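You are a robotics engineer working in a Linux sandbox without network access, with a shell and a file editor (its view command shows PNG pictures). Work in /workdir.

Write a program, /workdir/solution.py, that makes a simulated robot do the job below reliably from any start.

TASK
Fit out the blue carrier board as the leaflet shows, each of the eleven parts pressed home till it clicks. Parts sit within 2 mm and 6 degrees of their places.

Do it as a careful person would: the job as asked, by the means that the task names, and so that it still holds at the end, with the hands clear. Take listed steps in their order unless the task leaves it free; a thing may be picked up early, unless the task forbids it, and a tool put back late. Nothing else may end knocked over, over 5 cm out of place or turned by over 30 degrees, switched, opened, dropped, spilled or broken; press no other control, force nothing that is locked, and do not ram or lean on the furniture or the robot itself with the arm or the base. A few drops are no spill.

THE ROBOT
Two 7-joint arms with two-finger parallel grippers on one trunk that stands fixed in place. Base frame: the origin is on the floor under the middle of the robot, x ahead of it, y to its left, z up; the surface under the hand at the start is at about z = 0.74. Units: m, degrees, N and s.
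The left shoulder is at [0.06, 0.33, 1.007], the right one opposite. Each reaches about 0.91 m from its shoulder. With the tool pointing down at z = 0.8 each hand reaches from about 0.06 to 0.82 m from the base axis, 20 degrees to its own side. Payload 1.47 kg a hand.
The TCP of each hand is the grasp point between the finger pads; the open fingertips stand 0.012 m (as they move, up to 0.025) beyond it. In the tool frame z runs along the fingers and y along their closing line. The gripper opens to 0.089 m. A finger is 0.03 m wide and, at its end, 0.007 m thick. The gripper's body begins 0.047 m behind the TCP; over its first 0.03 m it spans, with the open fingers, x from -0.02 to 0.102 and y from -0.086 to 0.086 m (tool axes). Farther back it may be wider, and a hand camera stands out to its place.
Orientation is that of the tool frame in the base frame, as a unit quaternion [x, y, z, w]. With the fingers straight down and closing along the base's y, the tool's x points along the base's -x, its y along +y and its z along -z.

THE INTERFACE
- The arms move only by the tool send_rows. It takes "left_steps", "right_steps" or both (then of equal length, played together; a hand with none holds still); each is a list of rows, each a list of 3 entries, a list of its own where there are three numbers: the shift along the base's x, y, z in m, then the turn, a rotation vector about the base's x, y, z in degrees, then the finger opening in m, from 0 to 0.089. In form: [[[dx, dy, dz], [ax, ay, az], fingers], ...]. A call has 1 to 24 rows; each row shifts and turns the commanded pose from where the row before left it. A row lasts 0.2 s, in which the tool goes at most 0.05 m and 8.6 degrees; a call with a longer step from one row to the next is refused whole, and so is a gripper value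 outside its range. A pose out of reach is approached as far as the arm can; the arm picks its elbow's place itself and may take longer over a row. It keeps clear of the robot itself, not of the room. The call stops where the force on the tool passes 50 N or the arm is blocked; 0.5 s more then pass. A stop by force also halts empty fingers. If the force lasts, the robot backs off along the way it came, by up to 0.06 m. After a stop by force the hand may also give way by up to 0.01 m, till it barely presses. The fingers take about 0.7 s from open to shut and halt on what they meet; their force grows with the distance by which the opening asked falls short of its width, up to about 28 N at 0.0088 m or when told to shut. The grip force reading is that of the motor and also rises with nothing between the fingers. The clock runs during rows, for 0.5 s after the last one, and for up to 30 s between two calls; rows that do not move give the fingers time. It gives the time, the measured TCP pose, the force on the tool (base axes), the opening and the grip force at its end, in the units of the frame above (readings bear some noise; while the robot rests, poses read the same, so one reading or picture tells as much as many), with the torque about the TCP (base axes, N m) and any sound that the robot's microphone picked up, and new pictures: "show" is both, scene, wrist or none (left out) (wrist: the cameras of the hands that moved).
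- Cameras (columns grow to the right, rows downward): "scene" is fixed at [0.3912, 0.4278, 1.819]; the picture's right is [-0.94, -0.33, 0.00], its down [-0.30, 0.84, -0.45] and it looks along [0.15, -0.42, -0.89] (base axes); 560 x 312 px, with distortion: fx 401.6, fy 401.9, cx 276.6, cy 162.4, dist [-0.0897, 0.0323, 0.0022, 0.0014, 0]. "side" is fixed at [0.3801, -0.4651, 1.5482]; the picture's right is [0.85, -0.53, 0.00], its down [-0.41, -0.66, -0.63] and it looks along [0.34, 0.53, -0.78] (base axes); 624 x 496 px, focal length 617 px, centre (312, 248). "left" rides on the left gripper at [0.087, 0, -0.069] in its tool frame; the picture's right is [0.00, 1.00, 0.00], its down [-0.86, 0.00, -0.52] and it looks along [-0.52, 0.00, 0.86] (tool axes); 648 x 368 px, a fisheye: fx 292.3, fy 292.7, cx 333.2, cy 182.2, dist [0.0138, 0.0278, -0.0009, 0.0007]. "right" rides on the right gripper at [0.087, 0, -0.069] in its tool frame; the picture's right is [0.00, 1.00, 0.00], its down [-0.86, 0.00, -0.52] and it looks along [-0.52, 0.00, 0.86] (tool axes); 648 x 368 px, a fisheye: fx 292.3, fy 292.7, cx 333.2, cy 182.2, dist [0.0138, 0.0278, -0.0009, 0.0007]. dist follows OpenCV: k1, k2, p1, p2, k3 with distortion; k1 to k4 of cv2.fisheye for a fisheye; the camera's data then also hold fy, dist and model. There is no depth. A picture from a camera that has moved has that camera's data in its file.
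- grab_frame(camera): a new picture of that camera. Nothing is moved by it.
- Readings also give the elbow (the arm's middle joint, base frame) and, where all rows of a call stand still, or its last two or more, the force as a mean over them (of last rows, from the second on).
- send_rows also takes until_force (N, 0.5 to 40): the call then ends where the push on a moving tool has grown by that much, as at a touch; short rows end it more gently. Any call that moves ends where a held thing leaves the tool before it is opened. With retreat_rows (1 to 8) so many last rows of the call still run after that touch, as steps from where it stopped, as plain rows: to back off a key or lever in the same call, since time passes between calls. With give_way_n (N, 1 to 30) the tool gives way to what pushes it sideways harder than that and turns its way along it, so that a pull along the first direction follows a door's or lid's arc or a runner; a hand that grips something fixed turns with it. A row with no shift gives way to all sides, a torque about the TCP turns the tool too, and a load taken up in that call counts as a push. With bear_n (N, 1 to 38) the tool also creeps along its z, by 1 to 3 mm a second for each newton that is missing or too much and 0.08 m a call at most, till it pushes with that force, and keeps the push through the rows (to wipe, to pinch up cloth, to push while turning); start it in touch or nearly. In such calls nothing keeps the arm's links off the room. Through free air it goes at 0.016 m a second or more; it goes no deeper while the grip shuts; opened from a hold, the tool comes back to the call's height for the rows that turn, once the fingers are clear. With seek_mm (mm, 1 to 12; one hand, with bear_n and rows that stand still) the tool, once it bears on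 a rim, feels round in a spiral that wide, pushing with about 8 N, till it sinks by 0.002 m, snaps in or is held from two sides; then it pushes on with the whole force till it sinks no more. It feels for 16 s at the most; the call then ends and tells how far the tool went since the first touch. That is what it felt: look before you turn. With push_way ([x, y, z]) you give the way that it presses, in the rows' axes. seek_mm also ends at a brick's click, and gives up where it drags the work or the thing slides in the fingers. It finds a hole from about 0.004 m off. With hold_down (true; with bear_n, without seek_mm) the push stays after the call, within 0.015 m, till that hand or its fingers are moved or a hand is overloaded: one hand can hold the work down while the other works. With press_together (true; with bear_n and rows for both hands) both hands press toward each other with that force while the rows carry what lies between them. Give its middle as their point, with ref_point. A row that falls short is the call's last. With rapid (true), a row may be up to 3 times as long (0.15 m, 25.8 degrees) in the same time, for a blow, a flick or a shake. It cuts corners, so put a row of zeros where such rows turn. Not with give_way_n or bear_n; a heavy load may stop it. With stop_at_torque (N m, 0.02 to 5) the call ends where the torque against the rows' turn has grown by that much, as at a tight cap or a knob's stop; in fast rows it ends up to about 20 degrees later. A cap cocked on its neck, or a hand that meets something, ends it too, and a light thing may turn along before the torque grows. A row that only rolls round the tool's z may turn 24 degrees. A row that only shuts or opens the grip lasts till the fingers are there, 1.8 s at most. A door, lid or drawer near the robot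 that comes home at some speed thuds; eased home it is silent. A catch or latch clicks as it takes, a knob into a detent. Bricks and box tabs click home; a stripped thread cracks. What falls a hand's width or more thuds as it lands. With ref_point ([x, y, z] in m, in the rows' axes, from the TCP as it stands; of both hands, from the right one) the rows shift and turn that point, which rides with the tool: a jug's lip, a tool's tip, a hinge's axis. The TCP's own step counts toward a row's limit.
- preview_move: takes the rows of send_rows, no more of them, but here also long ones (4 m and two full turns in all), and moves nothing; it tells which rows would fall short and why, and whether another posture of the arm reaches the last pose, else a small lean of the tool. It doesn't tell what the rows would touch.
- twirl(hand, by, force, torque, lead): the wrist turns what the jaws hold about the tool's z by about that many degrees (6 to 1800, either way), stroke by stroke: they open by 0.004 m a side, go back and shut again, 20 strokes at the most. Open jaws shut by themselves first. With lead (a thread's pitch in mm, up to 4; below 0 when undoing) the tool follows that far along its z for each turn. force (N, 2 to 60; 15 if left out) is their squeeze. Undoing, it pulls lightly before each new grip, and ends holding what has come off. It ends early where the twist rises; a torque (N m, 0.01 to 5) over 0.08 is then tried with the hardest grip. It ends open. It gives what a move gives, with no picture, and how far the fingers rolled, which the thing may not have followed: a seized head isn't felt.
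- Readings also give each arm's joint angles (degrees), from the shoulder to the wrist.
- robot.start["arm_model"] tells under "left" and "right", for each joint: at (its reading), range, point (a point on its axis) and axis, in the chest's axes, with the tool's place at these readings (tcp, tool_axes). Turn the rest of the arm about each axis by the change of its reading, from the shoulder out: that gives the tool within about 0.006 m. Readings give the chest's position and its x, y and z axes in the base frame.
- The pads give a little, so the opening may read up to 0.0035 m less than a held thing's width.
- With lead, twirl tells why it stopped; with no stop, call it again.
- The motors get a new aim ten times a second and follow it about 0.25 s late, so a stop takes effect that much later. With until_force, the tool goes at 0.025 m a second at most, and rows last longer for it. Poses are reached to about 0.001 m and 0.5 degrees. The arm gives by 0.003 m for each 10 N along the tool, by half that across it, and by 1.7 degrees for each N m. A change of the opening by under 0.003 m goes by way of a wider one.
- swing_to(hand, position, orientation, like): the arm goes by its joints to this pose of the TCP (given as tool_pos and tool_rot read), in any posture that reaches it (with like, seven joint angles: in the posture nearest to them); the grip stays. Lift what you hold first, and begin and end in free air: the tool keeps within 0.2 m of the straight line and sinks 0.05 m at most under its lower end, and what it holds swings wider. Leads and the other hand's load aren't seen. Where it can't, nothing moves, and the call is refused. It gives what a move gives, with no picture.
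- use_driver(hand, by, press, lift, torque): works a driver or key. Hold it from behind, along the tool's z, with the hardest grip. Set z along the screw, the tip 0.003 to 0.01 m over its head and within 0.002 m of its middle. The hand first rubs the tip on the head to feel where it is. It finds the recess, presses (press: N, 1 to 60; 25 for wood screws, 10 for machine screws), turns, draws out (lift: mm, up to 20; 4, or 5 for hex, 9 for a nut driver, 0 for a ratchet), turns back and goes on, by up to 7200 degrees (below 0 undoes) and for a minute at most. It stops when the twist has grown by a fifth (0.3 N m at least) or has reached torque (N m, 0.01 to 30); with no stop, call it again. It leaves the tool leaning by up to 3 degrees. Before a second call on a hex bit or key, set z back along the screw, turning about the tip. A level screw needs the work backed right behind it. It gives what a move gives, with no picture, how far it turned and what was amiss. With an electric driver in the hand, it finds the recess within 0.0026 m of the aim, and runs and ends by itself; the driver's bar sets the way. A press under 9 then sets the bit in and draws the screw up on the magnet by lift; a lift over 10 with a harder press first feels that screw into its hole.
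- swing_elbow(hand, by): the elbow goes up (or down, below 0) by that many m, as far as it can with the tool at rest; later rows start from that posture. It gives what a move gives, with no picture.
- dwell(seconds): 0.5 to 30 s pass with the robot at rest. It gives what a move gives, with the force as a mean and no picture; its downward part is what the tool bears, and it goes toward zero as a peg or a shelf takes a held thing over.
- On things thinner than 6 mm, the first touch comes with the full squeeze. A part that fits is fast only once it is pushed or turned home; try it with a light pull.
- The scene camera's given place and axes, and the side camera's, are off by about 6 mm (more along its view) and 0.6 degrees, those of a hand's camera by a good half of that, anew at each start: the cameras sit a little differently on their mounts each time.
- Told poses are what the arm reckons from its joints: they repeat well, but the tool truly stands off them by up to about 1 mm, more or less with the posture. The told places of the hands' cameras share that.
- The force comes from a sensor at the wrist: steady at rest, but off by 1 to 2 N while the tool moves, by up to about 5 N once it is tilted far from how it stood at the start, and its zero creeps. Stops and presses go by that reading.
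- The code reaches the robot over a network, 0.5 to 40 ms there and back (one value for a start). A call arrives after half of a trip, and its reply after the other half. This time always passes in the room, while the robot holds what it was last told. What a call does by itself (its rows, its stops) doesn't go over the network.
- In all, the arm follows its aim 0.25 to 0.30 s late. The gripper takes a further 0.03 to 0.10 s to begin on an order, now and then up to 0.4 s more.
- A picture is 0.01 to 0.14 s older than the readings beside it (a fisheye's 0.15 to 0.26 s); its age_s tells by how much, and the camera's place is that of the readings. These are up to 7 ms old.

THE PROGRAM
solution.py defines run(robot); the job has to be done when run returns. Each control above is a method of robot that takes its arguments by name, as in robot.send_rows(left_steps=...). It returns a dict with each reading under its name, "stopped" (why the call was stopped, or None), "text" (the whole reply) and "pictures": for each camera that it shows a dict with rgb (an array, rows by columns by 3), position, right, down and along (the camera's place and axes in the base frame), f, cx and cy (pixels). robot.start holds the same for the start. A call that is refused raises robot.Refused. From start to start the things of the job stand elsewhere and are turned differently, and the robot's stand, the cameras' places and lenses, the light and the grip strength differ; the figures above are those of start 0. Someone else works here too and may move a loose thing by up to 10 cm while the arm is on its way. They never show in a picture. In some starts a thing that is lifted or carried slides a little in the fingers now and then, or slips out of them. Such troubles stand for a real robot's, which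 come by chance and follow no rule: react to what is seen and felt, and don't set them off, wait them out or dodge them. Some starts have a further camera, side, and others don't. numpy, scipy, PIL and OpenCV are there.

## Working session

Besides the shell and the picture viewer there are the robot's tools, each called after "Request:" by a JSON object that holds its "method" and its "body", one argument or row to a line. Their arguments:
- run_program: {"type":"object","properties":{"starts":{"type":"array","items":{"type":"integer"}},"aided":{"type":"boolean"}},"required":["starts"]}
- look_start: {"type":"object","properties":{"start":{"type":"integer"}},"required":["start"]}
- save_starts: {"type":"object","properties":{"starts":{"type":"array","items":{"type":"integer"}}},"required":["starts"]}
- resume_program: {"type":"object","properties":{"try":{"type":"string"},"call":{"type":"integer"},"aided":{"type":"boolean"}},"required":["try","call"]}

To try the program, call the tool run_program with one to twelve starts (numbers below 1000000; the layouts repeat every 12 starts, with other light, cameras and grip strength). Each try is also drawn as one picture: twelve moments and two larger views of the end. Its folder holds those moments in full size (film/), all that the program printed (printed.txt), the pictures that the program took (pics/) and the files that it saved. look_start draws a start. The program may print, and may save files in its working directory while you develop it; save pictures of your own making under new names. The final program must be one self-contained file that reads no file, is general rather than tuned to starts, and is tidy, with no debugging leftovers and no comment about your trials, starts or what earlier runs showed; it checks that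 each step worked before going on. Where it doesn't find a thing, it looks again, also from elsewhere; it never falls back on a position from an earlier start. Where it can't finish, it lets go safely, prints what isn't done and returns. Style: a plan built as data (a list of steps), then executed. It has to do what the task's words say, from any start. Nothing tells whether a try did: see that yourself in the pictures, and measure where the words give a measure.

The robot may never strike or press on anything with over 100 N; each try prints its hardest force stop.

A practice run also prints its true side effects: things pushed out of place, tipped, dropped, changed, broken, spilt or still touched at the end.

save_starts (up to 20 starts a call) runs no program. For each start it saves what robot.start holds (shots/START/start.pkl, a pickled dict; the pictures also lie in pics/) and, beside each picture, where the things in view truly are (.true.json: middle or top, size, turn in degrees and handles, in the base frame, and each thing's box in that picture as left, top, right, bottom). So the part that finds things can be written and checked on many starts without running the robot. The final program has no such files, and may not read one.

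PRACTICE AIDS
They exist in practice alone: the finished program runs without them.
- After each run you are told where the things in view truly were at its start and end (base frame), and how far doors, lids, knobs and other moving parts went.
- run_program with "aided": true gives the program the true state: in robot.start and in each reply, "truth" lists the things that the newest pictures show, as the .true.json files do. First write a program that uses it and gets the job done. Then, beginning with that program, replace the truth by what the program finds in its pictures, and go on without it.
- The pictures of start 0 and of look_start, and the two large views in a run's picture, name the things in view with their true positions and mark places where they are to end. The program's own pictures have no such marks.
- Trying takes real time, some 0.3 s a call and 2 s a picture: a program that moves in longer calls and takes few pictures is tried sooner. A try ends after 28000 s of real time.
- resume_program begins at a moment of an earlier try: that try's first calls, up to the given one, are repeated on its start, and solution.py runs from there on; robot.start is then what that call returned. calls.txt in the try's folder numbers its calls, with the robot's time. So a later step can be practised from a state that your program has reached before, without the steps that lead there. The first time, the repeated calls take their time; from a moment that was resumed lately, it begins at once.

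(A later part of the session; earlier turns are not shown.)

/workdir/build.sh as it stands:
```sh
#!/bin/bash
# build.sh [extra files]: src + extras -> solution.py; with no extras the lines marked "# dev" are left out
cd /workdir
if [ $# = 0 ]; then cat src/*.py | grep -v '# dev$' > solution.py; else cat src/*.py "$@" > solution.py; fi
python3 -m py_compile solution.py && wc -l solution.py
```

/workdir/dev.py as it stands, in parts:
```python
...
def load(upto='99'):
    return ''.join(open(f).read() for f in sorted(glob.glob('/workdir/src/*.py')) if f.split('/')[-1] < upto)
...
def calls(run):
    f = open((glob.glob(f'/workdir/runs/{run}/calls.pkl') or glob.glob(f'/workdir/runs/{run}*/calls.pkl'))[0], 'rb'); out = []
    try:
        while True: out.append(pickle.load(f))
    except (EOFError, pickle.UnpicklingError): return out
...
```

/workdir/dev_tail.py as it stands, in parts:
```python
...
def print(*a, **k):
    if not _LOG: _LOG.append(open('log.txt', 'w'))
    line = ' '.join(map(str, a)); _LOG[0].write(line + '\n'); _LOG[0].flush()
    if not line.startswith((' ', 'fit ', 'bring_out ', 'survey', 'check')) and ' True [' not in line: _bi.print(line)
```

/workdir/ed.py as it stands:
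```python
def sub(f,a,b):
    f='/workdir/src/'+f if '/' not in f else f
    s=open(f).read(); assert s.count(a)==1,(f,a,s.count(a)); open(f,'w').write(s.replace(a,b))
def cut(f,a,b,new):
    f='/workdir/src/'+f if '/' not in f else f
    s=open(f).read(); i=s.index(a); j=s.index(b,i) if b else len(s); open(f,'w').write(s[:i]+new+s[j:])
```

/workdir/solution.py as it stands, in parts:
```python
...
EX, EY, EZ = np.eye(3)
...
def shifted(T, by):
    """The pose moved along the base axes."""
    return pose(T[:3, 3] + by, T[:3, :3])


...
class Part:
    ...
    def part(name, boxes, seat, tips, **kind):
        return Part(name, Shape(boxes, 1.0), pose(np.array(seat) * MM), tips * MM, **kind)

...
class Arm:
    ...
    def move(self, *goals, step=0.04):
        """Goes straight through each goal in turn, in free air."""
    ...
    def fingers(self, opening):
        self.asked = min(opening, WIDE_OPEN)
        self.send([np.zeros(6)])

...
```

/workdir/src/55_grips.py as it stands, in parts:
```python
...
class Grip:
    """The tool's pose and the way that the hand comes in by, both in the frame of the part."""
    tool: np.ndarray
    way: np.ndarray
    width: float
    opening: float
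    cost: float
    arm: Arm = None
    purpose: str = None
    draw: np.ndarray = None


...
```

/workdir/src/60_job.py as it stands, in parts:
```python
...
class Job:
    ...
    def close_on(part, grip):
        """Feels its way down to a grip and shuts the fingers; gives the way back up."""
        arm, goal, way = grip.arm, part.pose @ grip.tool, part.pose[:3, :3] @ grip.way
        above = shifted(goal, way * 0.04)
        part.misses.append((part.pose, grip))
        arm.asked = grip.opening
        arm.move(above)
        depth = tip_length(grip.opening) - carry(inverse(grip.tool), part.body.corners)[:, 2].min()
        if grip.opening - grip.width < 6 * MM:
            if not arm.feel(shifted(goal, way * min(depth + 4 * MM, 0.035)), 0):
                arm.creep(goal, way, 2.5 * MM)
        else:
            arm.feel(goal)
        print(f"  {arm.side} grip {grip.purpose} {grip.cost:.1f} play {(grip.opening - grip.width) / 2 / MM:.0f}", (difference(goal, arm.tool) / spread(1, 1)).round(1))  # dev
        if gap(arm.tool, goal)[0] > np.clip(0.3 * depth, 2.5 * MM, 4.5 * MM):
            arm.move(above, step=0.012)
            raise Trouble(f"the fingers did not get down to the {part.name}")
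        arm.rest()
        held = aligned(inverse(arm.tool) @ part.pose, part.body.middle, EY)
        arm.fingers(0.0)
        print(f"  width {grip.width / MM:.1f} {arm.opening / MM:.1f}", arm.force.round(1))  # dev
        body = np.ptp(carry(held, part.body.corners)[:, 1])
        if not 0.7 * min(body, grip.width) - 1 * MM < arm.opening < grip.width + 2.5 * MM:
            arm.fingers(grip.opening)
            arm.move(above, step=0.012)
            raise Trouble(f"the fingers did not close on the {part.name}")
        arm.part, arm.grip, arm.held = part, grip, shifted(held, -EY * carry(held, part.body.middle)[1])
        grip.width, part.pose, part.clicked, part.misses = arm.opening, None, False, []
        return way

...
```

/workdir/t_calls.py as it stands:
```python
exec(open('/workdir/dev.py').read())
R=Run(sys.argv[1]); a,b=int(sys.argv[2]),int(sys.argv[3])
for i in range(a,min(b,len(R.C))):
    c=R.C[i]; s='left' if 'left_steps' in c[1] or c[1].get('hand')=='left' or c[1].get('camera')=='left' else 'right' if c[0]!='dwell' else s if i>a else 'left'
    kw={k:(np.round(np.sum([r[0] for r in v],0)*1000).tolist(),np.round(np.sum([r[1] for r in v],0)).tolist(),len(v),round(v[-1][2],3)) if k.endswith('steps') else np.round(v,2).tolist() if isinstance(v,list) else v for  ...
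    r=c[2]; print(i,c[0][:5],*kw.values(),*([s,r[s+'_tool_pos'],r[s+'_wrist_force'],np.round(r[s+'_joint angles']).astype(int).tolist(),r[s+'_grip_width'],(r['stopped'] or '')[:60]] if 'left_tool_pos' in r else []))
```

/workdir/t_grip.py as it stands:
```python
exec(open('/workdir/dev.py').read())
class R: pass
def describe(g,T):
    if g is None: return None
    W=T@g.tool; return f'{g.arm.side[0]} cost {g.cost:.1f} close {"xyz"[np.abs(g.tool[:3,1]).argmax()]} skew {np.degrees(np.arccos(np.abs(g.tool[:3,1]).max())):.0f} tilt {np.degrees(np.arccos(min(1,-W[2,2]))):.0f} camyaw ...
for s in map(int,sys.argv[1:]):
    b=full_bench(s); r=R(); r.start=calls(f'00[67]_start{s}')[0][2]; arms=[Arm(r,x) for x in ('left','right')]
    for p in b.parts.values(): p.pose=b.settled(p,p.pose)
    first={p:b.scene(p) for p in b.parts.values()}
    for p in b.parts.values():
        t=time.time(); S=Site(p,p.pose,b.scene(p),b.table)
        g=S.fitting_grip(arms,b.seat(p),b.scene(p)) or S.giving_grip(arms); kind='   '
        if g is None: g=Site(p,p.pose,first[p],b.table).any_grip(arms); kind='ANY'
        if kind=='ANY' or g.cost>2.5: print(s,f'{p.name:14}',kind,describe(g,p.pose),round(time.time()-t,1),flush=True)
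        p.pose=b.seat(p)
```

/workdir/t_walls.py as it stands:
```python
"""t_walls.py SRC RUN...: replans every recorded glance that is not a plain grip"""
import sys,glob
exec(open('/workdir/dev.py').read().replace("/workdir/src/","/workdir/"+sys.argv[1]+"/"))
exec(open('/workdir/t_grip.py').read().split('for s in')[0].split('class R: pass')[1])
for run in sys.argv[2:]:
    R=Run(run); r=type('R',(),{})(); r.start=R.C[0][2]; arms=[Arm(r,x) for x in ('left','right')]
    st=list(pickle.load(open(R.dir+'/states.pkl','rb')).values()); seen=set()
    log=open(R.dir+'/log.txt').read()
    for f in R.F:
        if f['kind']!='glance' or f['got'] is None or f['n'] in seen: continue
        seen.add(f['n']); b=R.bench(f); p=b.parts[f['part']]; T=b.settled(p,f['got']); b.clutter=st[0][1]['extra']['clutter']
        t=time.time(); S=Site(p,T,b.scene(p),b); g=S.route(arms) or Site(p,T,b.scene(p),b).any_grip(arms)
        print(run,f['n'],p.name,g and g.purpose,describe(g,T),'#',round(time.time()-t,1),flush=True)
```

Request:
{"method": "run_program", "body": {
  "starts": [559,571],
  "aided": true
}}

```text
start 559: the program ran to its end; ended at 237 s after 157 calls; force stops 0; side effects: none; picture: runs/028_start559/film.png
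truly, at the start (base frame, m): red node module middle [0.694, 0.162, 0.77], turned -84.0 degrees; yellow node module middle [0.595, 0.195, 0.77], turned -84.0 degrees; green node module middle [0.689, 0.204, 0.77], turned -84.0 degrees; orange node module middle [0.599, 0.153, 0.77], turned -84.0 degrees; clock card middle [0.626, -0.143, 0.765], turned -91.0 degrees; purple radio stick middle [0.625, -0.184, 0.767], turned -91.0 degrees; power module middle [0.738, 0.055, 0.746], turned 155.0 degrees; grey relay middle [0.435, 0.082, 0.748], turned -6.0 degrees; red fuse middle [0.46, -0.026, 0.743], turned 53.0 degrees; blue fuse middle [0.749, -0.079, 0.743], turned 60.0 degrees; copper chip cooler middle [0.428, -0.19, 0.749], turned 7.0 degrees; card holder middle [0.586, -0.163, 0.747], turned -91.0 degrees; yellow deck middle [0.527, -0.28, 0.757], turned -93.0 degrees; yellow patch lead middle [0.53, 0.283, 0.743]; module holder middle [0.599, 0.174, 0.747], turned -84.0 degrees; blue deck middle [0.667, -0.28, 0.757], turned -87.0 degrees
truly, at the end (base frame, m): red node module middle [0.694, 0.162, 0.77], turned -84.0 degrees; yellow node module middle [0.595, 0.195, 0.77], turned -84.0 degrees; green node module middle [0.689, 0.204, 0.77], turned -84.0 degrees; orange node module middle [0.599, 0.153, 0.77], turned -84.0 degrees; clock card middle [0.626, -0.143, 0.765], turned -91.0 degrees; purple radio stick middle [0.625, -0.184, 0.767], turned -91.0 degrees; power module middle [0.738, 0.055, 0.746], turned 155.0 degrees; grey relay middle [0.435, 0.082, 0.748], turned -6.0 degrees; red fuse middle [0.495, -0.01, 0.775], turned -90.0 degrees; blue fuse middle [0.749, -0.079, 0.743], turned 60.0 degrees; copper chip cooler middle [0.428,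 -0.19, 0.749], turned 7.0 degrees; green deck middle [0.527, -0.432, 0.757], turned -92.0 degrees; blue patch lead middle [0.529, 0.452, 0.743]; green patch lead middle [0.529, 0.538, 0.743]; red patch lead middle [0.529, 0.367, 0.743]; stack base middle [0.537, -0.61, 0.75], turned -90.0 degrees
the fingertips did not come down on the red fuse
All eleven parts are home.

start 571: the program ran to its end; ended at 213 s after 148 calls; force stops 0; side effects: none; picture: runs/028_start571/film.png
truly, at the start (base frame, m): red node module middle [0.694, 0.162, 0.77], turned -84.0 degrees; yellow node module middle [0.595, 0.195, 0.77], turned -84.0 degrees; green node module middle [0.689, 0.204, 0.77], turned -84.0 degrees; orange node module middle [0.599, 0.153, 0.77], turned -84.0 degrees; clock card middle [0.626, -0.143, 0.765], turned -91.0 degrees; purple radio stick middle [0.625, -0.184, 0.767], turned -91.0 degrees; power module middle [0.738, 0.055, 0.746], turned 155.0 degrees; grey relay middle [0.435, 0.082, 0.748], turned -6.0 degrees; red fuse middle [0.46, -0.026, 0.743], turned 53.0 degrees; blue fuse middle [0.749, -0.079, 0.743], turned 60.0 degrees; copper chip cooler middle [0.428, -0.19, 0.749], turned 7.0 degrees; yellow deck middle [0.527, -0.28, 0.757], turned -93.0 degrees; card holder middle [0.586, -0.163, 0.747], turned -91.0 degrees; blue deck middle [0.667, -0.28, 0.757], turned -87.0 degrees; green deck middle [0.527, -0.432, 0.757], turned -92.0 degrees; yellow patch lead middle [0.53, 0.283, 0.743]
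truly, at the end (base frame, m): red node module middle [0.694, 0.162, 0.77], turned -84.0 degrees; yellow node module middle [0.595, 0.195, 0.77], turned -84.0 degrees; green node module middle [0.689, 0.204, 0.77], turned -84.0 degrees; orange node module middle [0.599, 0.153, 0.77], turned -84.0 degrees; clock card middle [0.626, -0.143, 0.765], turned -91.0 degrees; purple radio stick middle [0.625, -0.184, 0.767], turned -91.0 degrees; power module middle [0.738, 0.055, 0.746], turned 155.0 degrees; grey relay middle [0.435, 0.082, 0.748], turned -6.0 degrees; red fuse middle [0.495, -0.01, 0.776], turned -90.0 degrees; blue fuse middle [0.749, -0.079, 0.743], turned 60.0 degrees; copper chip cooler middle [0.428, -0.19, 0.749], turned 7.0 degrees; green deck middle [0.527, -0.432, 0.757], turned -92.0 degrees; blue patch lead middle [0.529, 0.452, 0.743]; green patch lead middle [0.529, 0.538, 0.743]; red patch lead middle [0.529, 0.367, 0.743]; stack base middle [0.537, -0.61, 0.75], turned -90.0 degrees
All eleven parts are home.
```

```bash
cd /workdir; for s in 559 571; do echo == $s; grep -A28 "^fit red fuse" runs/028_start$s/log.txt | grep -v "^     "; done
```

```text
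== 559
fit red fuse
  [call 63 t 72 real 149]
  seen from above: 0.64 0.66 0.64 0.66 [-0.1  0.  -0.   0.3 -0.8  0.5]
  left fingertips 1.0 False [-0.2 -0.1 -4.6  0.1  0.1  0.1] [ 0.3 -0.1  0.3]
the fingertips did not come down on the red fuse
red fuse: 0.51 True [ 0.3794 -0.0429  0.7427]
  seen from above: 0.70 0.60 0.70 0.61 [ -0.4  -0.5  -0.  112.3 140.3  -0.1]
  left grip hand_over 2.0 play 7 [-0.1  0.4  0.  -0.   0.1 -0.2]
  width 18.3 18.4 [0.  0.2 0. ]
  in the giving hand: 0.56 0.52 [-0.   2.8 -3.7  1.9 -0.1  0.1]
  right grip press_home 1.0 play 7 [ 0.7  0.6 -0.4  0.2  0.1 -0.1]
  width 6.0 6.5 [-0.1 -2.2  0.4]
  face on: 0.56 0.81 [-0.7  0.   2.3 -0.   0.  -0. ]
  aim: board 0.56 [ 0.3 -0.3  0.2  0.   0.   0. ]
  red fuse seated: 0.66 0.79 [-0.1  0.2 -2.1 -0.3 -0.5  0. ]
All eleven parts are home.
== 571
fit red fuse
  [call 63 t 69 real 140]
  seen from above: 0.64 0.83 0.65 0.83 [-0.4 -0.  -0.   0.8 -2.1  0.5]
  right fingertips 1.0 True [0.5 0.6 0.7 0.  0.1 0. ] [ 0.1 -0.1  1.3]
  drawn [-27.5   4.2   0.1  -0.   -0.4  -0.1] [ 1.3 -1.   5.6]
red fuse: 0.42 True [ 0.4295 -0.0253  0.7424]
  seen from above: 0.73 0.65 0.73 0.65 [-0.2 -0.1 -0.   0.   0.1  0.1]
  left grip hand_over 2.0 play 7 [-0.2  0.2  0.2  0.   0.1 -0. ]
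  width 18.3 18.3 [ 0.   0.1 -0.2]
  in the giving hand: 0.54 0.49 [-0.1  1.6 -1.6 -2.9 -0.  -0.1]
  right grip press_home 0.7 play 7 [-0.4  0.  -0.4 -0.1 -0.1  0.2]
  width 6.0 5.9 [0.  0.  0.2]
  face on: 0.51 0.64 [-0.4  0.  -0.5  0.1 -2.2  0.4]
  aim: board 0.62 [-0.1 -0.2  0.3  0.   0.  -0. ]
  red fuse seated: 0.58 0.85 [  0.   -0.1   0.4   0.1  -0.9 179.9]
All eleven parts are home.
```

```bash
cd /workdir && cat > /tmp/c.py <<'EOF'
import pickle,sys
f=open(f'/workdir/runs/{sys.argv[1]}/calls.pkl','rb'); n=0
while True:
    try: name,kw,out=pickle.load(f)
    except EOFError: break
    if int(sys.argv[2])<=n<=int(sys.argv[3]) and not isinstance(out,str):
        tr=[(t.get('middle'),t.get('turn')) for t in out.get('truth',[]) if 'red fuse' in str(t.get('name'))] if isinstance(out.get('truth'),list) else out.get('truth')
        print(n,name,[k for k in kw if k not in('left_steps','right_steps')],out.get('t'),out.get('left_tool_pos'),out.get('left_wrist_force'),out.get('left_grip_width'),out.get('stopped'),str(tr)[:200], [l for l in out['text'].splitlines() if l.startswith('heard')])
    n+=1
EOF
python3 /tmp/c.py 028_start559 60 82; python3 t_calls.py 028_start559 63 75
```

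```text
60 swing_to ['hand', 'position', 'like', 'orientation'] 70.3 [0.3202, 0.4603, 0.9799] [-0.1, -0.1, 0.4] 0.0889 None [(None, None)] []
61 send_rows [] 71.3 [0.3202, 0.4604, 0.9799] [-0.2, 0.1, 0.4] 0.0889 None [(None, None)] []
62 dwell ['seconds'] 72.3 [0.3202, 0.4604, 0.9799] [-0.1, -0.2, 0.2] 0.0889 None [(None, None)] []
63 grab_frame ['camera'] None None None None None [(None, None)] []
64 send_rows [] 105.1 [0.32, 0.4602, 0.9799] [0.1, 0.0, 0.2] 0.0889 None [(None, None)] []
65 send_rows [] 107.2 [0.3197, 0.4609, 0.9855] [-0.1, 0.0, -0.1] 0.0 None [(None, None)] []
66 swing_to ['hand', 'position', 'like', 'orientation'] 110.2 [0.455, -0.0172, 0.8518] [0.2, -0.2, -0.3] 0.0 None [(None, None)] []
67 send_rows [] 111.2 [0.455, -0.0161, 0.826] [0.0, 0.3, 0.1] 0.0 None [(None, None)] []
68 dwell ['seconds'] 112.2 [0.4545, -0.016, 0.8254] [0.2, 0.0, 0.1] 0.0 None [(None, None)] []
69 grab_frame ['camera'] None None None None None [(None, None)] []
70 send_rows [] 116.5 [0.4552, -0.0166, 0.8011] [0.5, -0.4, 0.4] 0.0 None [(None, None)] []
71 send_rows ['until_force'] 119.2 [0.4544, -0.0166, 0.7657] [0.3, -0.1, 0.3] 0.0 None [(None, None)] []
72 send_rows [] 120.2 [0.454, -0.0164, 0.8196] [-0.1, 0.5, -0.2] 0.0 None [(None, None)] []
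73 dwell ['seconds'] 121.7 [0.4544, -0.0165, 0.8207] [0.0, 0.4, 0.0] 0.0 None [(None, None)] []
74 send_rows [] 123.3 [0.4548, -0.0169, 0.8612] [-0.1, 0.3, 0.0] 0.0 None [(None, None)] []
75 dwell ['seconds'] 124.8 [0.4548, -0.0168, 0.8607] [0.3, 0.2, 0.1] 0.0 None [(None, None)] []
76 send_rows [] 125.6 [0.4547, -0.0168, 0.866] [0.1, 0.0, 0.1] 0.0 None [(None, None)] []
77 swing_to ['hand', 'position', 'like', 'orientation'] 127.6 [0.3205, 0.4606, 0.9847] [0.1, 0.2, 0.2] 0.0 None [(None, None)] []
78 send_rows [] 128.6 [0.3205, 0.4605, 0.9793] [0.1, -0.2, 0.2] 0.0 None [(None, None)] []
79 send_rows [] 129.3 [0.3206, 0.4606, 0.9797] [0.2, 0.2, -0.1] 0.0 None [(None, None)] []
80 swing_to ['hand', 'position', 'like', 'orientation'] 135.5 [0.3207, 0.4606, 0.9796] [0.3, 0.2, 0.1] 0.0 None [(None, None)] []
81 send_rows [] 136.4 [0.3207, 0.4605, 0.9796] [0.1, 0.3, 0.4] 0.0 None [(None, None)] []
82 dwell ['seconds'] 137.4 [0.3206, 0.4605, 0.9796] [-0.2, 0.2, 0.2] 0.0 None [(None, None)] []
63 grab_ right
64 send_ ([-200.0, -369.0, 102.0], [0.0, 0.0, -60.0], 11, 0.089) right [0.319, -0.4606, 0.9779] [-0.2, 0.1, 0.5] [-2, -40, -21, 147, -13, 71, 136] 0.0889 
65 send_ ([1.0, 1.0, 5.0], [-0.0, 0.0, -0.0], 1, 0.0) left [0.3197, 0.4609, 0.9855] [-0.1, 0.0, -0.1] [3, -41, -24, 146, -16, 73, 109] 0.0 
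66 swing left [0.45, -0.02, 0.85] [43.08, 18.17, -1.81, 113.51, 0.76, 48.34, 3.0] left [0.455, -0.0172, 0.8518] [0.2, -0.2, -0.3] [43, 18, -2, 113, 1, 48, 3] 0.0 
67 send_ ([0.0, -0.0, -27.0], [0.0, 0.0, 0.0], 2, 0.0) left [0.455, -0.0161, 0.826] [0.0, 0.3, 0.1] [43, 21, -2, 114, 1, 45, 3] 0.0 
68 dwell 0.5 left [0.4545, -0.016, 0.8254] [0.2, 0.0, 0.1] [43, 21, -2, 114, 1, 45, 3] 0.0 
69 grab_ left
70 send_ ([-0.0, -0.0, -25.0], [-0.0, 0.0, 0.0], 1, 0.0) left [0.4552, -0.0166, 0.8011] [0.5, -0.4, 0.4] [43, 24, -2, 115, 1, 41, 3] 0.0 
71 send_ ([0.0, -0.0, -34.0], [0.0, 0.0, 0.0], 11, 0.0) 3.5 left [0.4544, -0.0166, 0.7657] [0.3, -0.1, 0.3] [42, 28, -1, 116, 1, 37, 3] 0.0 
72 send_ ([-0.0, -0.0, 54.0], [0.0, 0.0, 0.0], 2, 0.0) left [0.454, -0.0164, 0.8196] [-0.1, 0.5, -0.2] [42, 22, -1, 115, 1, 44, 4] 0.0 
73 dwell 1.0 left [0.4544, -0.0165, 0.8207] [0.0, 0.4, 0.0] [42, 21, -1, 115, 1, 44, 4] 0.0 
74 send_ ([0.0, 0.0, 40.0], [0.0, 0.0, 0.0], 5, 0.0) left [0.4548, -0.0169, 0.8612] [-0.1, 0.3, 0.0] [42, 18, -1, 113, 0, 50, 4] 0.0 
```

```bash
cd /workdir && cat > /tmp/c2.py <<'EOF'
import pickle,sys
f=open(f'/workdir/runs/{sys.argv[1]}/calls.pkl','rb'); n=0
while True:
    try: name,kw,out=pickle.load(f)
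    except EOFError: break
    if int(sys.argv[2])<=n<=int(sys.argv[3]) and not isinstance(out,str):
        tr=[t for t in out.get('truth',[]) if 'red fuse' in str(t.get('name'))]
        print(n,name,str(tr)[:230])
    n+=1
EOF
python3 /tmp/c2.py 028_start559 66 84; ls runs/028_start559/film runs/028_start559/pics | head -60; grep -v "^     " runs/028_start559/printed.txt | head; sed -n 66,76p runs/028_start559/calls.txt | cut -c1-200
```

```text
66 swing_to [{'name': 'red fuse', 'centre': [0.46, -0.026, 0.743], 'size': [0.006, 0.019, 0.022], 'yaw': 53.0, 'tilt': 88, 'foot_top_z': [0.739, 0.746]}]
67 send_rows [{'name': 'red fuse', 'centre': [0.46, -0.026, 0.743], 'size': [0.006, 0.019, 0.022], 'yaw': 53.0, 'tilt': 88, 'foot_top_z': [0.739, 0.746]}]
68 dwell [{'name': 'red fuse', 'centre': [0.46, -0.026, 0.743], 'size': [0.006, 0.019, 0.022], 'yaw': 53.0, 'tilt': 88, 'foot_top_z': [0.739, 0.746]}]
69 grab_frame [{'name': 'red fuse', 'centre': [0.46, -0.026, 0.743], 'size': [0.006, 0.019, 0.022], 'yaw': 53.0, 'tilt': 88, 'foot_top_z': [0.739, 0.746]}]
70 send_rows [{'name': 'red fuse', 'centre': [0.46, -0.026, 0.743], 'size': [0.006, 0.019, 0.022], 'yaw': 53.0, 'tilt': 88, 'foot_top_z': [0.739, 0.746]}]
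71 send_rows [{'name': 'red fuse', 'centre': [0.382, -0.04, 0.743], 'size': [0.006, 0.019, 0.022], 'yaw': 52.0, 'tilt': 88, 'foot_top_z': [0.739, 0.746]}]
72 send_rows [{'name': 'red fuse', 'centre': [0.382, -0.04, 0.743], 'size': [0.006, 0.019, 0.022], 'yaw': 52.0, 'tilt': 88, 'foot_top_z': [0.739, 0.746]}]
73 dwell [{'name': 'red fuse', 'centre': [0.382, -0.04, 0.743], 'size': [0.006, 0.019, 0.022], 'yaw': 52.0, 'tilt': 88, 'foot_top_z': [0.739, 0.746]}]
74 send_rows [{'name': 'red fuse', 'centre': [0.382, -0.04, 0.743], 'size': [0.006, 0.019, 0.022], 'yaw': 52.0, 'tilt': 88, 'foot_top_z': [0.739, 0.746]}]
75 dwell [{'name': 'red fuse', 'centre': [0.382, -0.04, 0.743], 'size': [0.006, 0.019, 0.022], 'yaw': 52.0, 'tilt': 88, 'foot_top_z': [0.739, 0.746]}]
76 send_rows [{'name': 'red fuse', 'centre': [0.382, -0.04, 0.743], 'size': [0.006, 0.019, 0.022], 'yaw': 52.0, 'tilt': 88, 'foot_top_z': [0.739, 0.746]}]
77 swing_to [{'name': 'red fuse', 'centre': [0.382, -0.04, 0.743], 'size': [0.006, 0.019, 0.022], 'yaw': 52.0, 'tilt': 88, 'foot_top_z': [0.739, 0.746]}]
78 send_rows [{'name': 'red fuse', 'centre': [0.382, -0.04, 0.743], 'size': [0.006, 0.019, 0.022], 'yaw': 52.0, 'tilt': 88, 'foot_top_z': [0.739, 0.746]}]
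79 send_rows [{'name': 'red fuse', 'centre': [0.382, -0.04, 0.743], 'size': [0.006, 0.019, 0.022], 'yaw': 52.0, 'tilt': 88, 'foot_top_z': [0.739, 0.746]}]
80 swing_to [{'name': 'red fuse', 'centre': [0.382, -0.04, 0.743], 'size': [0.006, 0.019, 0.022], 'yaw': 52.0, 'tilt': 88, 'foot_top_z': [0.739, 0.746]}]
81 send_rows [{'name': 'red fuse', 'centre': [0.382, -0.04, 0.743], 'size': [0.006, 0.019, 0.022], 'yaw': 52.0, 'tilt': 88, 'foot_top_z': [0.739, 0.746]}]
82 dwell [{'name': 'red fuse', 'centre': [0.382, -0.04, 0.743], 'size': [0.006, 0.019, 0.022], 'yaw': 52.0, 'tilt': 88, 'foot_top_z': [0.739, 0.746]}]
83 grab_frame [{'name': 'red fuse', 'centre': [0.382, -0.04, 0.743], 'size': [0.006, 0.019, 0.022], 'yaw': 52.0, 'tilt': 88, 'foot_top_z': [0.739, 0.746]}]
84 send_rows [{'name': 'red fuse', 'centre': [0.382, -0.04, 0.743], 'size': [0.006, 0.019, 0.022], 'yaw': 52.0, 'tilt': 88, 'foot_top_z': [0.739, 0.746]}]
runs/028_start559/film:
00_0s.png
01_18s.png
02_28s.png
03_48s.png
04_60s.png
05_105s.png
06_119s.png
07_143s.png
08_160s.png
09_189s.png
10_210s.png
11_237s.png

runs/028_start559/pics:
000_left.json
000_left.png
000_right.json
000_right.png
000_scene.json
000_scene.png
000_side.json
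000_side.png
007_left.json
007_left.png
010_left.json
010_left.png
016_left.json
016_left.png
022_left.json
022_left.png
028_left.json
028_left.png
034_left.json
034_left.png
040_left.json
040_left.png
047_right.json
047_right.png
051_right.json
051_right.png
057_right.json
057_right.png
063_right.json
063_right.png
069_right.json
069_right.png
075_right.json
075_right.png
083_left.json
083_left.png
100_right.json
100_right.png
106_right.json
106_right.png
111_right.json
111_right.png
117_right.json
117_right.png
124_left.json
the fingertips did not come down on the red fuse
All eleven parts are home.
66 110.2 s swing_to
67 111.2 s send_rows
68 112.2 s dwell
69 112.2 s grab_frame
70 116.5 s send_rows
71 119.2 s send_rows
72 120.2 s send_rows
73 121.7 s dwell
74 123.3 s send_rows
75 124.8 s dwell
76 125.6 s send_rows
```

```bash
cd /workdir && ls runs/027_start547 runs/027_start54[0-8] -d; ls runs/027_start547; sed -i 's/or Site(p,T,b.scene(p),b).any_grip(arms)/or Site(p,T,b.scene(p),b).way_out(arms)/' t_walls.py; (timeout 560 python3 t_walls.py src 023_start312 023_start313 023_start314 023_start315 023_start316 023_start317 > /tmp/w3a.txt 2>&1 &) ; timeout 560 python3 t_walls.py src 023_start318 023_start319 023_start320 023_start321 023_start322 023_start323 > /tmp/w3b.txt 2>&1; sleep 5; grep -h "put_down\|draw_out\|None\|Error" /tmp/w3a.txt /tmp/w3b.txt
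```

```text
runs/027_start540
runs/027_start541
runs/027_start542
runs/027_start543
runs/027_start544
runs/027_start545
runs/027_start546
runs/027_start547
runs/027_start547
runs/027_start548
calls.pkl
calls.txt
film
film.png
fits.pkl
log.txt
pics
printed.txt
solution.py
states.pkl
023_start312 68 power module put_down r cost 1.9 close x skew 0 tilt 30 camyaw -116 w 42/56 tcp [ 0.  23.2 11.6] # 0.1
023_start312 330 relay put_down l cost 0.9 close x skew 0 tilt 0 camyaw 61 w 23/37 tcp [ 0.  30.6 19. ] # 0.2
023_start314 400 blue fuse put_down r cost 1.5 close x skew 0 tilt 10 camyaw 87 w 19/27 tcp [ 0.  25.5  7.5] # 0.7
023_start315 68 power module put_down r cost 1.7 close x skew 0 tilt 30 camyaw -129 w 42/56 tcp [ 0.  23.2 11.6] # 0.2
023_start316 64 relay put_down l cost 0.7 close x skew 0 tilt 15 camyaw 160 w 23/37 tcp [ 0.  21.8 12.6] # 0.1
023_start316 100 red fuse put_down l cost 1.9 close x skew 0 tilt 15 camyaw 153 w 19/27 tcp [ 0.  26.6 12.8] # 0.3
023_start317 108 blue fuse put_down r cost 1.5 close x skew 0 tilt 15 camyaw 150 w 19/33 tcp [ 0.  26.6  5.3] # 0.3
023_start318 293 relay put_down l cost 0.8 close x skew 0 tilt 15 camyaw -149 w 23/37 tcp [ 0.  21.8 10.2] # 0.2
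023_start319 69 power module put_down l cost 0.8 close x skew 0 tilt 15 camyaw 154 w 42/56 tcp [ 0.  21.8 17.9] # 0.2
023_start319 455 blue fuse put_down r cost 1.5 close x skew 0 tilt 15 camyaw 60 w 19/33 tcp [ 0.  26.6  9.7] # 0.4
023_start319 542 red fuse draw_out r cost 1.0 close z skew 45 tilt 0 camyaw -172 w 0/0 tcp [ 7.1 27.7  0.4] # 3.2
023_start319 573 red fuse draw_out r cost 1.0 close z skew 0 tilt 0 camyaw 144 w 0/0 tcp [10.  27.7  7.5] # 10.7
023_start320 291 relay put_down r cost 0.4 close x skew 0 tilt 0 camyaw 130 w 23/37 tcp [ 0.  18.6 13. ] # 0.1
023_start321 500 red fuse put_down r cost 1.0 close x skew 0 tilt 0 camyaw 70 w 19/33 tcp [  0.  -25.1  10.5] # 0.3
023_start322 478 red fuse put_down r cost 2.6 close x skew 12 tilt 0 camyaw -142 w 21/25 tcp [  2.1 -24.4  19.3] # 1.5
023_start323 67 blue fuse put_down l cost 3.2 close x skew 0 tilt 30 camyaw 122 w 19/33 tcp [ 0.  27.9  9.7] # 0.6
023_start323 429 power module put_down l cost 3.5 close x skew 24 tilt 22 camyaw 79 w 51/65 tcp [ -1.2 -27.3  12.3] # 1.3
023_start323 460 power module put_down l cost 2.8 close x skew 12 tilt 22 camyaw 91 w 45/53 tcp [ -2.1 -28.    0.1] # 0.6
023_start323 493 power module put_down l cost 2.0 close x skew 0 tilt 12 camyaw -85 w 42/56 tcp [  0.  -24.7   4.6] # 0.8
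```

```bash
cd /workdir && python3 - <<'EOF'
from ed import sub
sub('/workdir/src/60_job.py','''        part.misses.append((part.pose, grip))
        arm.move(shifted(goal, EZ * 0.03))
''','''        part.misses.append((part.pose, grip))
        arm.fingers(0.0)
        arm.move(shifted(goal, EZ * 0.03))
''')
sub('/workdir/src/55_grips.py','''    """The tool's pose and the way that the hand comes in by, both in the frame of the part."""''','''    """The tool's pose, the way that the hand comes in by and how far it draws, all in the frame of the part."""''')
EOF
./build.sh && cp solution.py sol_029.py && rm -rf src_old10 && cp -r src src_old10; awk 'length>125' solution.py | wc -l; grep -n "print(" solution.py; grep -n "open(\|pickle\|truth\|# dev" solution.py; python3 -m pyflakes solution.py 2>&1 | head; grep -n "#" solution.py | grep -v "# -----"
```

```text
1920 solution.py
0
1861:                print(trouble)
1913:            print(step, *what)
1916:        print(f"Not finished: {trouble}. Still to fit:", ", ".join(p.name for p in job.bench.parts.values() if not p.home))
1918:        print("All eleven parts are home.")
python3.13: No module named pyflakes
279:# Each is drawn as it sits on the board: the origin is in the middle of its shoulder, and its contacts point down.
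1466:# Camera places from the board's middle (ahead, toward the arm's own side), with the hand's yaw and lean.
```

Request:
{"method": "run_program", "body": {
  "starts": [660,661,662,663,664,665],
  "aided": false
}}

```text
start 660: the program ran to its end; ended at 835 s after 617 calls; force stops 0; side effects: none; picture: runs/029_start660/film.png
truly, at the start (base frame, m): red node module middle [0.761, 0.15, 0.77], turned -89.0 degrees; yellow node module middle [0.665, 0.191, 0.77], turned -89.0 degrees; green node module middle [0.76, 0.192, 0.77], turned -89.0 degrees; orange node module middle [0.666, 0.149, 0.77], turned -89.0 degrees; clock card middle [0.717, -0.14, 0.765], turned -93.0 degrees; purple radio stick middle [0.715, -0.182, 0.767], turned -93.0 degrees; power module middle [0.793, -0.039, 0.746], turned 66.0 degrees; grey relay middle [0.691, 0.225, 0.748], turned 64.0 degrees; red fuse middle [0.482, -0.148, 0.743], turned -141.0 degrees; blue fuse middle [0.48, 0.028, 0.743], turned -51.0 degrees; copper chip cooler middle [0.454, 0.099, 0.749], turned -173.0 degrees; yellow deck middle [0.577, -0.28, 0.757], turned -93.0 degrees; card holder middle [0.676, -0.159, 0.747], turned -93.0 degrees; green deck middle [0.577, -0.432, 0.757], turned -92.0 degrees; yellow patch lead middle [0.58, 0.283, 0.743]; blue deck middle [0.717, -0.28, 0.757], turned -87.0 degrees
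truly, at the end (base frame, m): red node module middle [0.707, 0.07, 0.786], turned -90.0 degrees; yellow node module middle [0.707, 0.03, 0.787], turned -90.0 degrees; green node module middle [0.707, -0.01, 0.786], turned -90.0 degrees; orange node module middle [0.707, -0.05, 0.786], turned -90.0 degrees; clock card middle [0.59, -0.01, 0.781], turned -90.0 degrees; purple radio stick middle [0.59, -0.05, 0.783], turned -90.0 degrees; power module middle [0.553, 0.07, 0.782], turned -90.0 degrees; grey relay middle [0.545, 0.03, 0.78], turned -90.0 degrees; red fuse middle [0.545, -0.01, 0.776], turned -90.0 degrees; blue fuse middle [0.545, -0.05, 0.775], turned 90.0 degrees; copper chip cooler middle [0.587, 0.036, 0.771], turned 90.0 degrees; blue patch lead middle [0.579, 0.452, 0.743]; green deck middle [0.577, -0.432, 0.757], turned -92.0 degrees; green patch lead middle [0.579, 0.538, 0.743]; red patch lead middle [0.579, 0.367, 0.743]; stack base middle [0.587, -0.61, 0.75], turned -90.0 degrees
survey
bring_out cooler
bring_out relay
bring_out power module
bring_out blue fuse
bring_out red fuse
fit red module
fit yellow module
fit green module
fit orange module
fit cooler
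fit radio
fit clock
fit relay
the fingers did not get down to the relay
fit power module
fit blue fuse
fit red fuse
check
All eleven parts are home.

start 661: the program ran to its end; ended at 720 s after 542 calls; force stops 0; side effects: none; picture: runs/029_start661/film.png
truly, at the start (base frame, m): red node module middle [0.78, 0.092, 0.77], turned -92.0 degrees; yellow node module middle [0.687, 0.138, 0.77], turned -92.0 degrees; green node module middle [0.781, 0.134, 0.77], turned -92.0 degrees; orange node module middle [0.685, 0.096, 0.77], turned -92.0 degrees; clock card middle [0.714, -0.185, 0.765], turned -92.0 degrees; purple radio stick middle [0.713, -0.227, 0.767], turned -92.0 degrees; power module middle [0.498, -0.09, 0.746], turned 5.0 degrees; grey relay middle [0.475, -0.001, 0.748], turned 140.0 degrees; red fuse middle [0.454, -0.221, 0.743], turned -2.0 degrees; blue fuse middle [0.548, -0.188, 0.743], turned -123.0 degrees; copper chip cooler middle [0.438, -0.117, 0.749], turned -58.0 degrees; yellow deck middle [0.577, -0.33, 0.757], turned -93.0 degrees; yellow patch lead middle [0.58, 0.233, 0.743]; red patch lead middle [0.579, 0.317, 0.743]; yellow patch plug middle [0.671, 0.211, 0.746], turned -90.0 degrees; yellow patch plug middle [0.671, 0.254, 0.746], turned -90.0 degrees
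truly, at the end (base frame, m): red node module middle [0.707, 0.02, 0.787], turned -90.0 degrees; yellow node module middle [0.707, -0.02, 0.786], turned -90.0 degrees; green node module middle [0.707, -0.06, 0.787], turned -90.0 degrees; orange node module middle [0.707, -0.1, 0.786], turned -90.0 degrees; clock card middle [0.59, -0.06, 0.78], turned -90.0 degrees; purple radio stick middle [0.59, -0.1, 0.783], turned -90.0 degrees; power module middle [0.553, 0.02, 0.781], turned -90.0 degrees; grey relay middle [0.545, -0.02, 0.78], turned -90.0 degrees; red fuse middle [0.544, -0.06, 0.775], turned -90.0 degrees; blue fuse middle [0.545, -0.1, 0.775], turned 90.0 degrees; copper chip cooler middle [0.587, -0.014, 0.771], turned -90.0 degrees; green deck middle [0.577, -0.482, 0.757], turned -92.0 degrees; green patch lead middle [0.579, 0.488, 0.743]; blue patch lead middle [0.579, 0.402, 0.743]; yellow deck middle [0.577, -0.33, 0.757], turned -93.0 degrees; red patch lead middle [0.579, 0.317, 0.743]
survey
bring_out cooler
bring_out relay
bring_out power module
bring_out blue fuse
bring_out red fuse
fit red module
fit yellow module
fit green module
fit orange module
fit cooler
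fit radio
fit clock
fit relay
fit power module
fit blue fuse
fit red fuse
check
All eleven parts are home.

start 662: the program ran to its end; ended at 791 s after 633 calls; force stops 0; side effects: none; picture: runs/029_start662/film.png
truly, at the start (base frame, m): red node module middle [0.729, 0.15, 0.77], turned -91.0 degrees; yellow node module middle [0.634, 0.193, 0.77], turned -91.0 degrees; green node module middle [0.729, 0.192, 0.77], turned -91.0 degrees; orange node module middle [0.634, 0.151, 0.77], turned -91.0 degrees; clock card middle [0.654, -0.133, 0.765], turned -92.0 degrees; purple radio stick middle [0.653, -0.175, 0.767], turned -92.0 degrees; power module middle [0.435, 0.096, 0.746], turned 41.0 degrees; grey relay middle [0.405, -0.046, 0.748], turned -118.0 degrees; red fuse middle [0.501, -0.165, 0.743], turned 87.0 degrees; blue fuse middle [0.523, 0.115, 0.745], turned -90.0 degrees; copper chip cooler middle [0.743, -0.05, 0.749], turned 156.0 degrees; yellow deck middle [0.527, -0.28, 0.757], turned -93.0 degrees; card holder middle [0.613, -0.153, 0.747], turned -92.0 degrees; blue deck middle [0.667, -0.28, 0.757], turned -87.0 degrees; green deck middle [0.527, -0.432, 0.757], turned -92.0 degrees; green patch lead middle [0.529, 0.538, 0.743]
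truly, at the end (base frame, m): red node module middle [0.657, 0.07, 0.787], turned -90.0 degrees; yellow node module middle [0.657, 0.03, 0.787], turned -90.0 degrees; green node module middle [0.657, -0.01, 0.787], turned -90.0 degrees; orange node module middle [0.657, -0.05, 0.786], turned -90.0 degrees; clock card middle [0.54, -0.01, 0.78], turned -90.0 degrees; purple radio stick middle [0.54, -0.05, 0.783], turned -90.0 degrees; power module middle [0.503, 0.07, 0.782], turned -90.0 degrees; grey relay middle [0.495, 0.03, 0.779], turned -90.0 degrees; red fuse middle [0.495, -0.01, 0.775], turned -90.0 degrees; blue fuse middle [0.495, -0.05, 0.776], turned 90.0 degrees; copper chip cooler middle [0.537, 0.036, 0.771], turned 90.0 degrees; green deck middle [0.527, -0.432, 0.757], turned -92.0 degrees; blue patch lead middle [0.529, 0.452, 0.743]; green patch lead middle [0.529, 0.538, 0.743]; red patch lead middle [0.529, 0.367, 0.743]; stack base middle [0.537, -0.61, 0.75], turned -90.0 degrees
survey
bring_out cooler
bring_out relay
bring_out power module
bring_out blue fuse
bring_out red fuse
fit red module
fit yellow module
fit green module
fit orange module
fit cooler
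fit radio
fit clock
fit relay
fit power module
fit blue fuse
fit red fuse
check
All eleven parts are home.

start 663: the program ran to its end; ended at 960 s after 705 calls; force stops 0; side effects: none; picture: runs/029_start663/film.png
truly, at the start (base frame, m): red node module middle [0.707, 0.166, 0.77], turned -88.0 degrees; yellow node module middle [0.611, 0.205, 0.77], turned -88.0 degrees; green node module middle [0.706, 0.208, 0.77], turned -88.0 degrees; orange node module middle [0.612, 0.163, 0.77], turned -88.0 degrees; clock card middle [0.65, -0.132, 0.765], turned -85.0 degrees; purple radio stick middle [0.654, -0.174, 0.767], turned -85.0 degrees; power module middle [0.749, 0.036, 0.746], turned 53.0 degrees; grey relay middle [0.4, 0.124, 0.748], turned -107.0 degrees; red fuse middle [0.414, -0.109, 0.743], turned -88.0 degrees; blue fuse middle [0.446, 0.119, 0.743], turned 159.0 degrees; copper chip cooler middle [0.374, 0.05, 0.749], turned -164.0 degrees; yellow patch lead middle [0.53, 0.283, 0.743]; module holder middle [0.614, 0.184, 0.747], turned -88.0 degrees; yellow patch plug middle [0.621, 0.261, 0.746], turned -90.0 degrees; yellow patch plug middle [0.621, 0.304, 0.746], turned -90.0 degrees; red patch lead middle [0.529, 0.367, 0.743]
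truly, at the end (base frame, m): red node module middle [0.657, 0.07, 0.787], turned -90.0 degrees; yellow node module middle [0.657, 0.03, 0.786], turned -90.0 degrees; green node module middle [0.657, -0.01, 0.787], turned -90.0 degrees; orange node module middle [0.657, -0.05, 0.786], turned -90.0 degrees; clock card middle [0.54, -0.01, 0.78], turned -90.0 degrees; purple radio stick middle [0.54, -0.05, 0.783], turned -90.0 degrees; power module middle [0.503, 0.07, 0.782], turned -90.0 degrees; grey relay middle [0.495, 0.03, 0.78], turned -90.0 degrees; red fuse middle [0.495, -0.01, 0.776], turned -90.0 degrees; blue fuse middle [0.495, -0.05, 0.776], turned 90.0 degrees; copper chip cooler middle [0.537, 0.036, 0.771], turned -90.0 degrees; blue patch lead middle [0.529, 0.452, 0.743]; green deck middle [0.527, -0.432, 0.757], turned -92.0 degrees; green patch lead middle [0.53, 0.538, 0.743]; red patch lead middle [0.529, 0.367, 0.743]; stack base middle [0.537, -0.61, 0.75], turned -90.0 degrees
survey
bring_out cooler
bring_out relay
bring_out power module
bring_out blue fuse
bring_out red fuse
fit red module
fit yellow module
fit green module
fit orange module
fit cooler
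the cooler slipped in the fingers
fit radio
fit clock
fit relay
the relay slipped in the fingers
fit power module
fit blue fuse
fit red fuse
check
All eleven parts are home.

start 664: the program ran to its end; ended at 829 s after 600 calls; force stops 0; side effects: none; picture: runs/029_start664/film.png
truly, at the start (base frame, m): red node module middle [0.72, 0.197, 0.77], turned -92.0 degrees; yellow node module middle [0.627, 0.243, 0.77], turned -92.0 degrees; green node module middle [0.722, 0.239, 0.77], turned -92.0 degrees; orange node module middle [0.625, 0.201, 0.77], turned -92.0 degrees; clock card middle [0.677, -0.08, 0.765], turned -86.0 degrees; purple radio stick middle [0.68, -0.122, 0.767], turned -86.0 degrees; power module middle [0.402, 0.117, 0.746], turned -176.0 degrees; grey relay middle [0.727, 0.047, 0.748], turned 163.0 degrees; red fuse middle [0.716, 0.004, 0.743], turned -27.0 degrees; blue fuse middle [0.455, 0.031, 0.743], turned -4.0 degrees; copper chip cooler middle [0.392, -0.016, 0.749], turned 109.0 degrees; yellow patch lead middle [0.53, 0.333, 0.743]; module holder middle [0.629, 0.222, 0.747], turned -92.0 degrees; yellow patch plug middle [0.621, 0.311, 0.746], turned -90.0 degrees; yellow deck middle [0.527, -0.23, 0.757], turned -93.0 degrees; yellow patch plug middle [0.621, 0.354, 0.746], turned -90.0 degrees
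truly, at the end (base frame, m): red node module middle [0.657, 0.12, 0.786], turned -90.0 degrees; yellow node module middle [0.657, 0.08, 0.786], turned -90.0 degrees; green node module middle [0.657, 0.04, 0.786], turned -90.0 degrees; orange node module middle [0.657, 0.0, 0.786], turned -90.0 degrees; clock card middle [0.54, 0.04, 0.781], turned -90.0 degrees; purple radio stick middle [0.539, 0.0, 0.783], turned -90.0 degrees; power module middle [0.503, 0.12, 0.782], turned -90.0 degrees; grey relay middle [0.495, 0.08, 0.78], turned -90.0 degrees; red fuse middle [0.495, 0.04, 0.775], turned 90.0 degrees; blue fuse middle [0.495, 0.0, 0.775], turned 90.0 degrees; copper chip cooler middle [0.537, 0.086, 0.771], turned 90.0 degrees; blue patch lead middle [0.529, 0.502, 0.743]; red patch lead middle [0.529, 0.417, 0.743]; green deck middle [0.527, -0.382, 0.757], turned -92.0 degrees; stack base middle [0.537, -0.56, 0.75], turned -90.0 degrees; yellow patch lead middle [0.53, 0.333, 0.743]
survey
bring_out cooler
bring_out relay
bring_out power module
bring_out blue fuse
bring_out red fuse
fit red module
fit yellow module
fit green module
fit orange module
fit cooler
fit radio
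fit clock
fit relay
fit power module
fit blue fuse
fit red fuse
check
All eleven parts are home.

start 665: the program ran to its end; ended at 1421 s after 869 calls; force stops 0; side effects: none; picture: runs/029_start665/film.png
truly, at the start (base frame, m): red node module middle [0.717, 0.053, 0.77], turned -90.0 degrees; yellow node module middle [0.622, 0.095, 0.77], turned -90.0 degrees; green node module middle [0.717, 0.095, 0.77], turned -90.0 degrees; orange node module middle [0.622, 0.053, 0.77], turned -90.0 degrees; clock card middle [0.669, -0.233, 0.765], turned -87.0 degrees; purple radio stick middle [0.671, -0.274, 0.767], turned -87.0 degrees; power module middle [0.585, 0.022, 0.752], turned -90.0 degrees; grey relay middle [0.35, -0.014, 0.748], turned 105.0 degrees; red fuse middle [0.396, -0.253, 0.743], turned 23.0 degrees; blue fuse middle [0.738, -0.078, 0.743], turned 151.0 degrees; copper chip cooler middle [0.433, -0.057, 0.749], turned -113.0 degrees; yellow patch lead middle [0.53, 0.183, 0.743]; red patch lead middle [0.529, 0.267, 0.743]; yellow patch plug middle [0.621, 0.161, 0.746], turned -90.0 degrees; yellow patch plug middle [0.621, 0.204, 0.746], turned -90.0 degrees; module holder middle [0.624, 0.074, 0.747], turned -90.0 degrees
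truly, at the end (base frame, m): red node module middle [0.657, -0.03, 0.786], turned -90.0 degrees; yellow node module middle [0.657, -0.07, 0.786], turned -90.0 degrees; green node module middle [0.657, -0.11, 0.787], turned -90.0 degrees; orange node module middle [0.657, -0.15, 0.786], turned -90.0 degrees; clock card middle [0.591, -0.132, 0.773], turned 3.0 degrees; purple radio stick middle [0.54, -0.15, 0.784], turned -90.0 degrees; power module middle [0.417, 0.038, 0.746], turned -91.0 degrees; grey relay middle [0.35, -0.014, 0.748], turned 105.0 degrees; red fuse middle [0.396, -0.253, 0.743], turned 23.0 degrees; blue fuse middle [0.44, 0.066, 0.743], turned -111.0 degrees; copper chip cooler middle [0.537, -0.064, 0.771], turned -90.0 degrees; green patch lead middle [0.529, 0.438, 0.743]; green deck middle [0.527, -0.532, 0.757], turned -92.0 degrees; yellow deck middle [0.527, -0.38, 0.757], turned -93.0 degrees; blue patch lead middle [0.529, 0.352, 0.743]; red patch lead middle [0.529, 0.267, 0.743]
survey
bring_out cooler
bring_out relay
bring_out power module
bring_out blue fuse
the blue fuse slipped in the fingers
bring_out red fuse
fit red module
fit yellow module
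fit green module
fit orange module
fit cooler
fit radio
fit clock
the clock slipped in the fingers
the clock is not to be seen
the clock is not to be seen
the clock is not to be seen
Not finished: the clock could not be fitted. Still to fit: clock, relay, power module, blue fuse, red fuse
```

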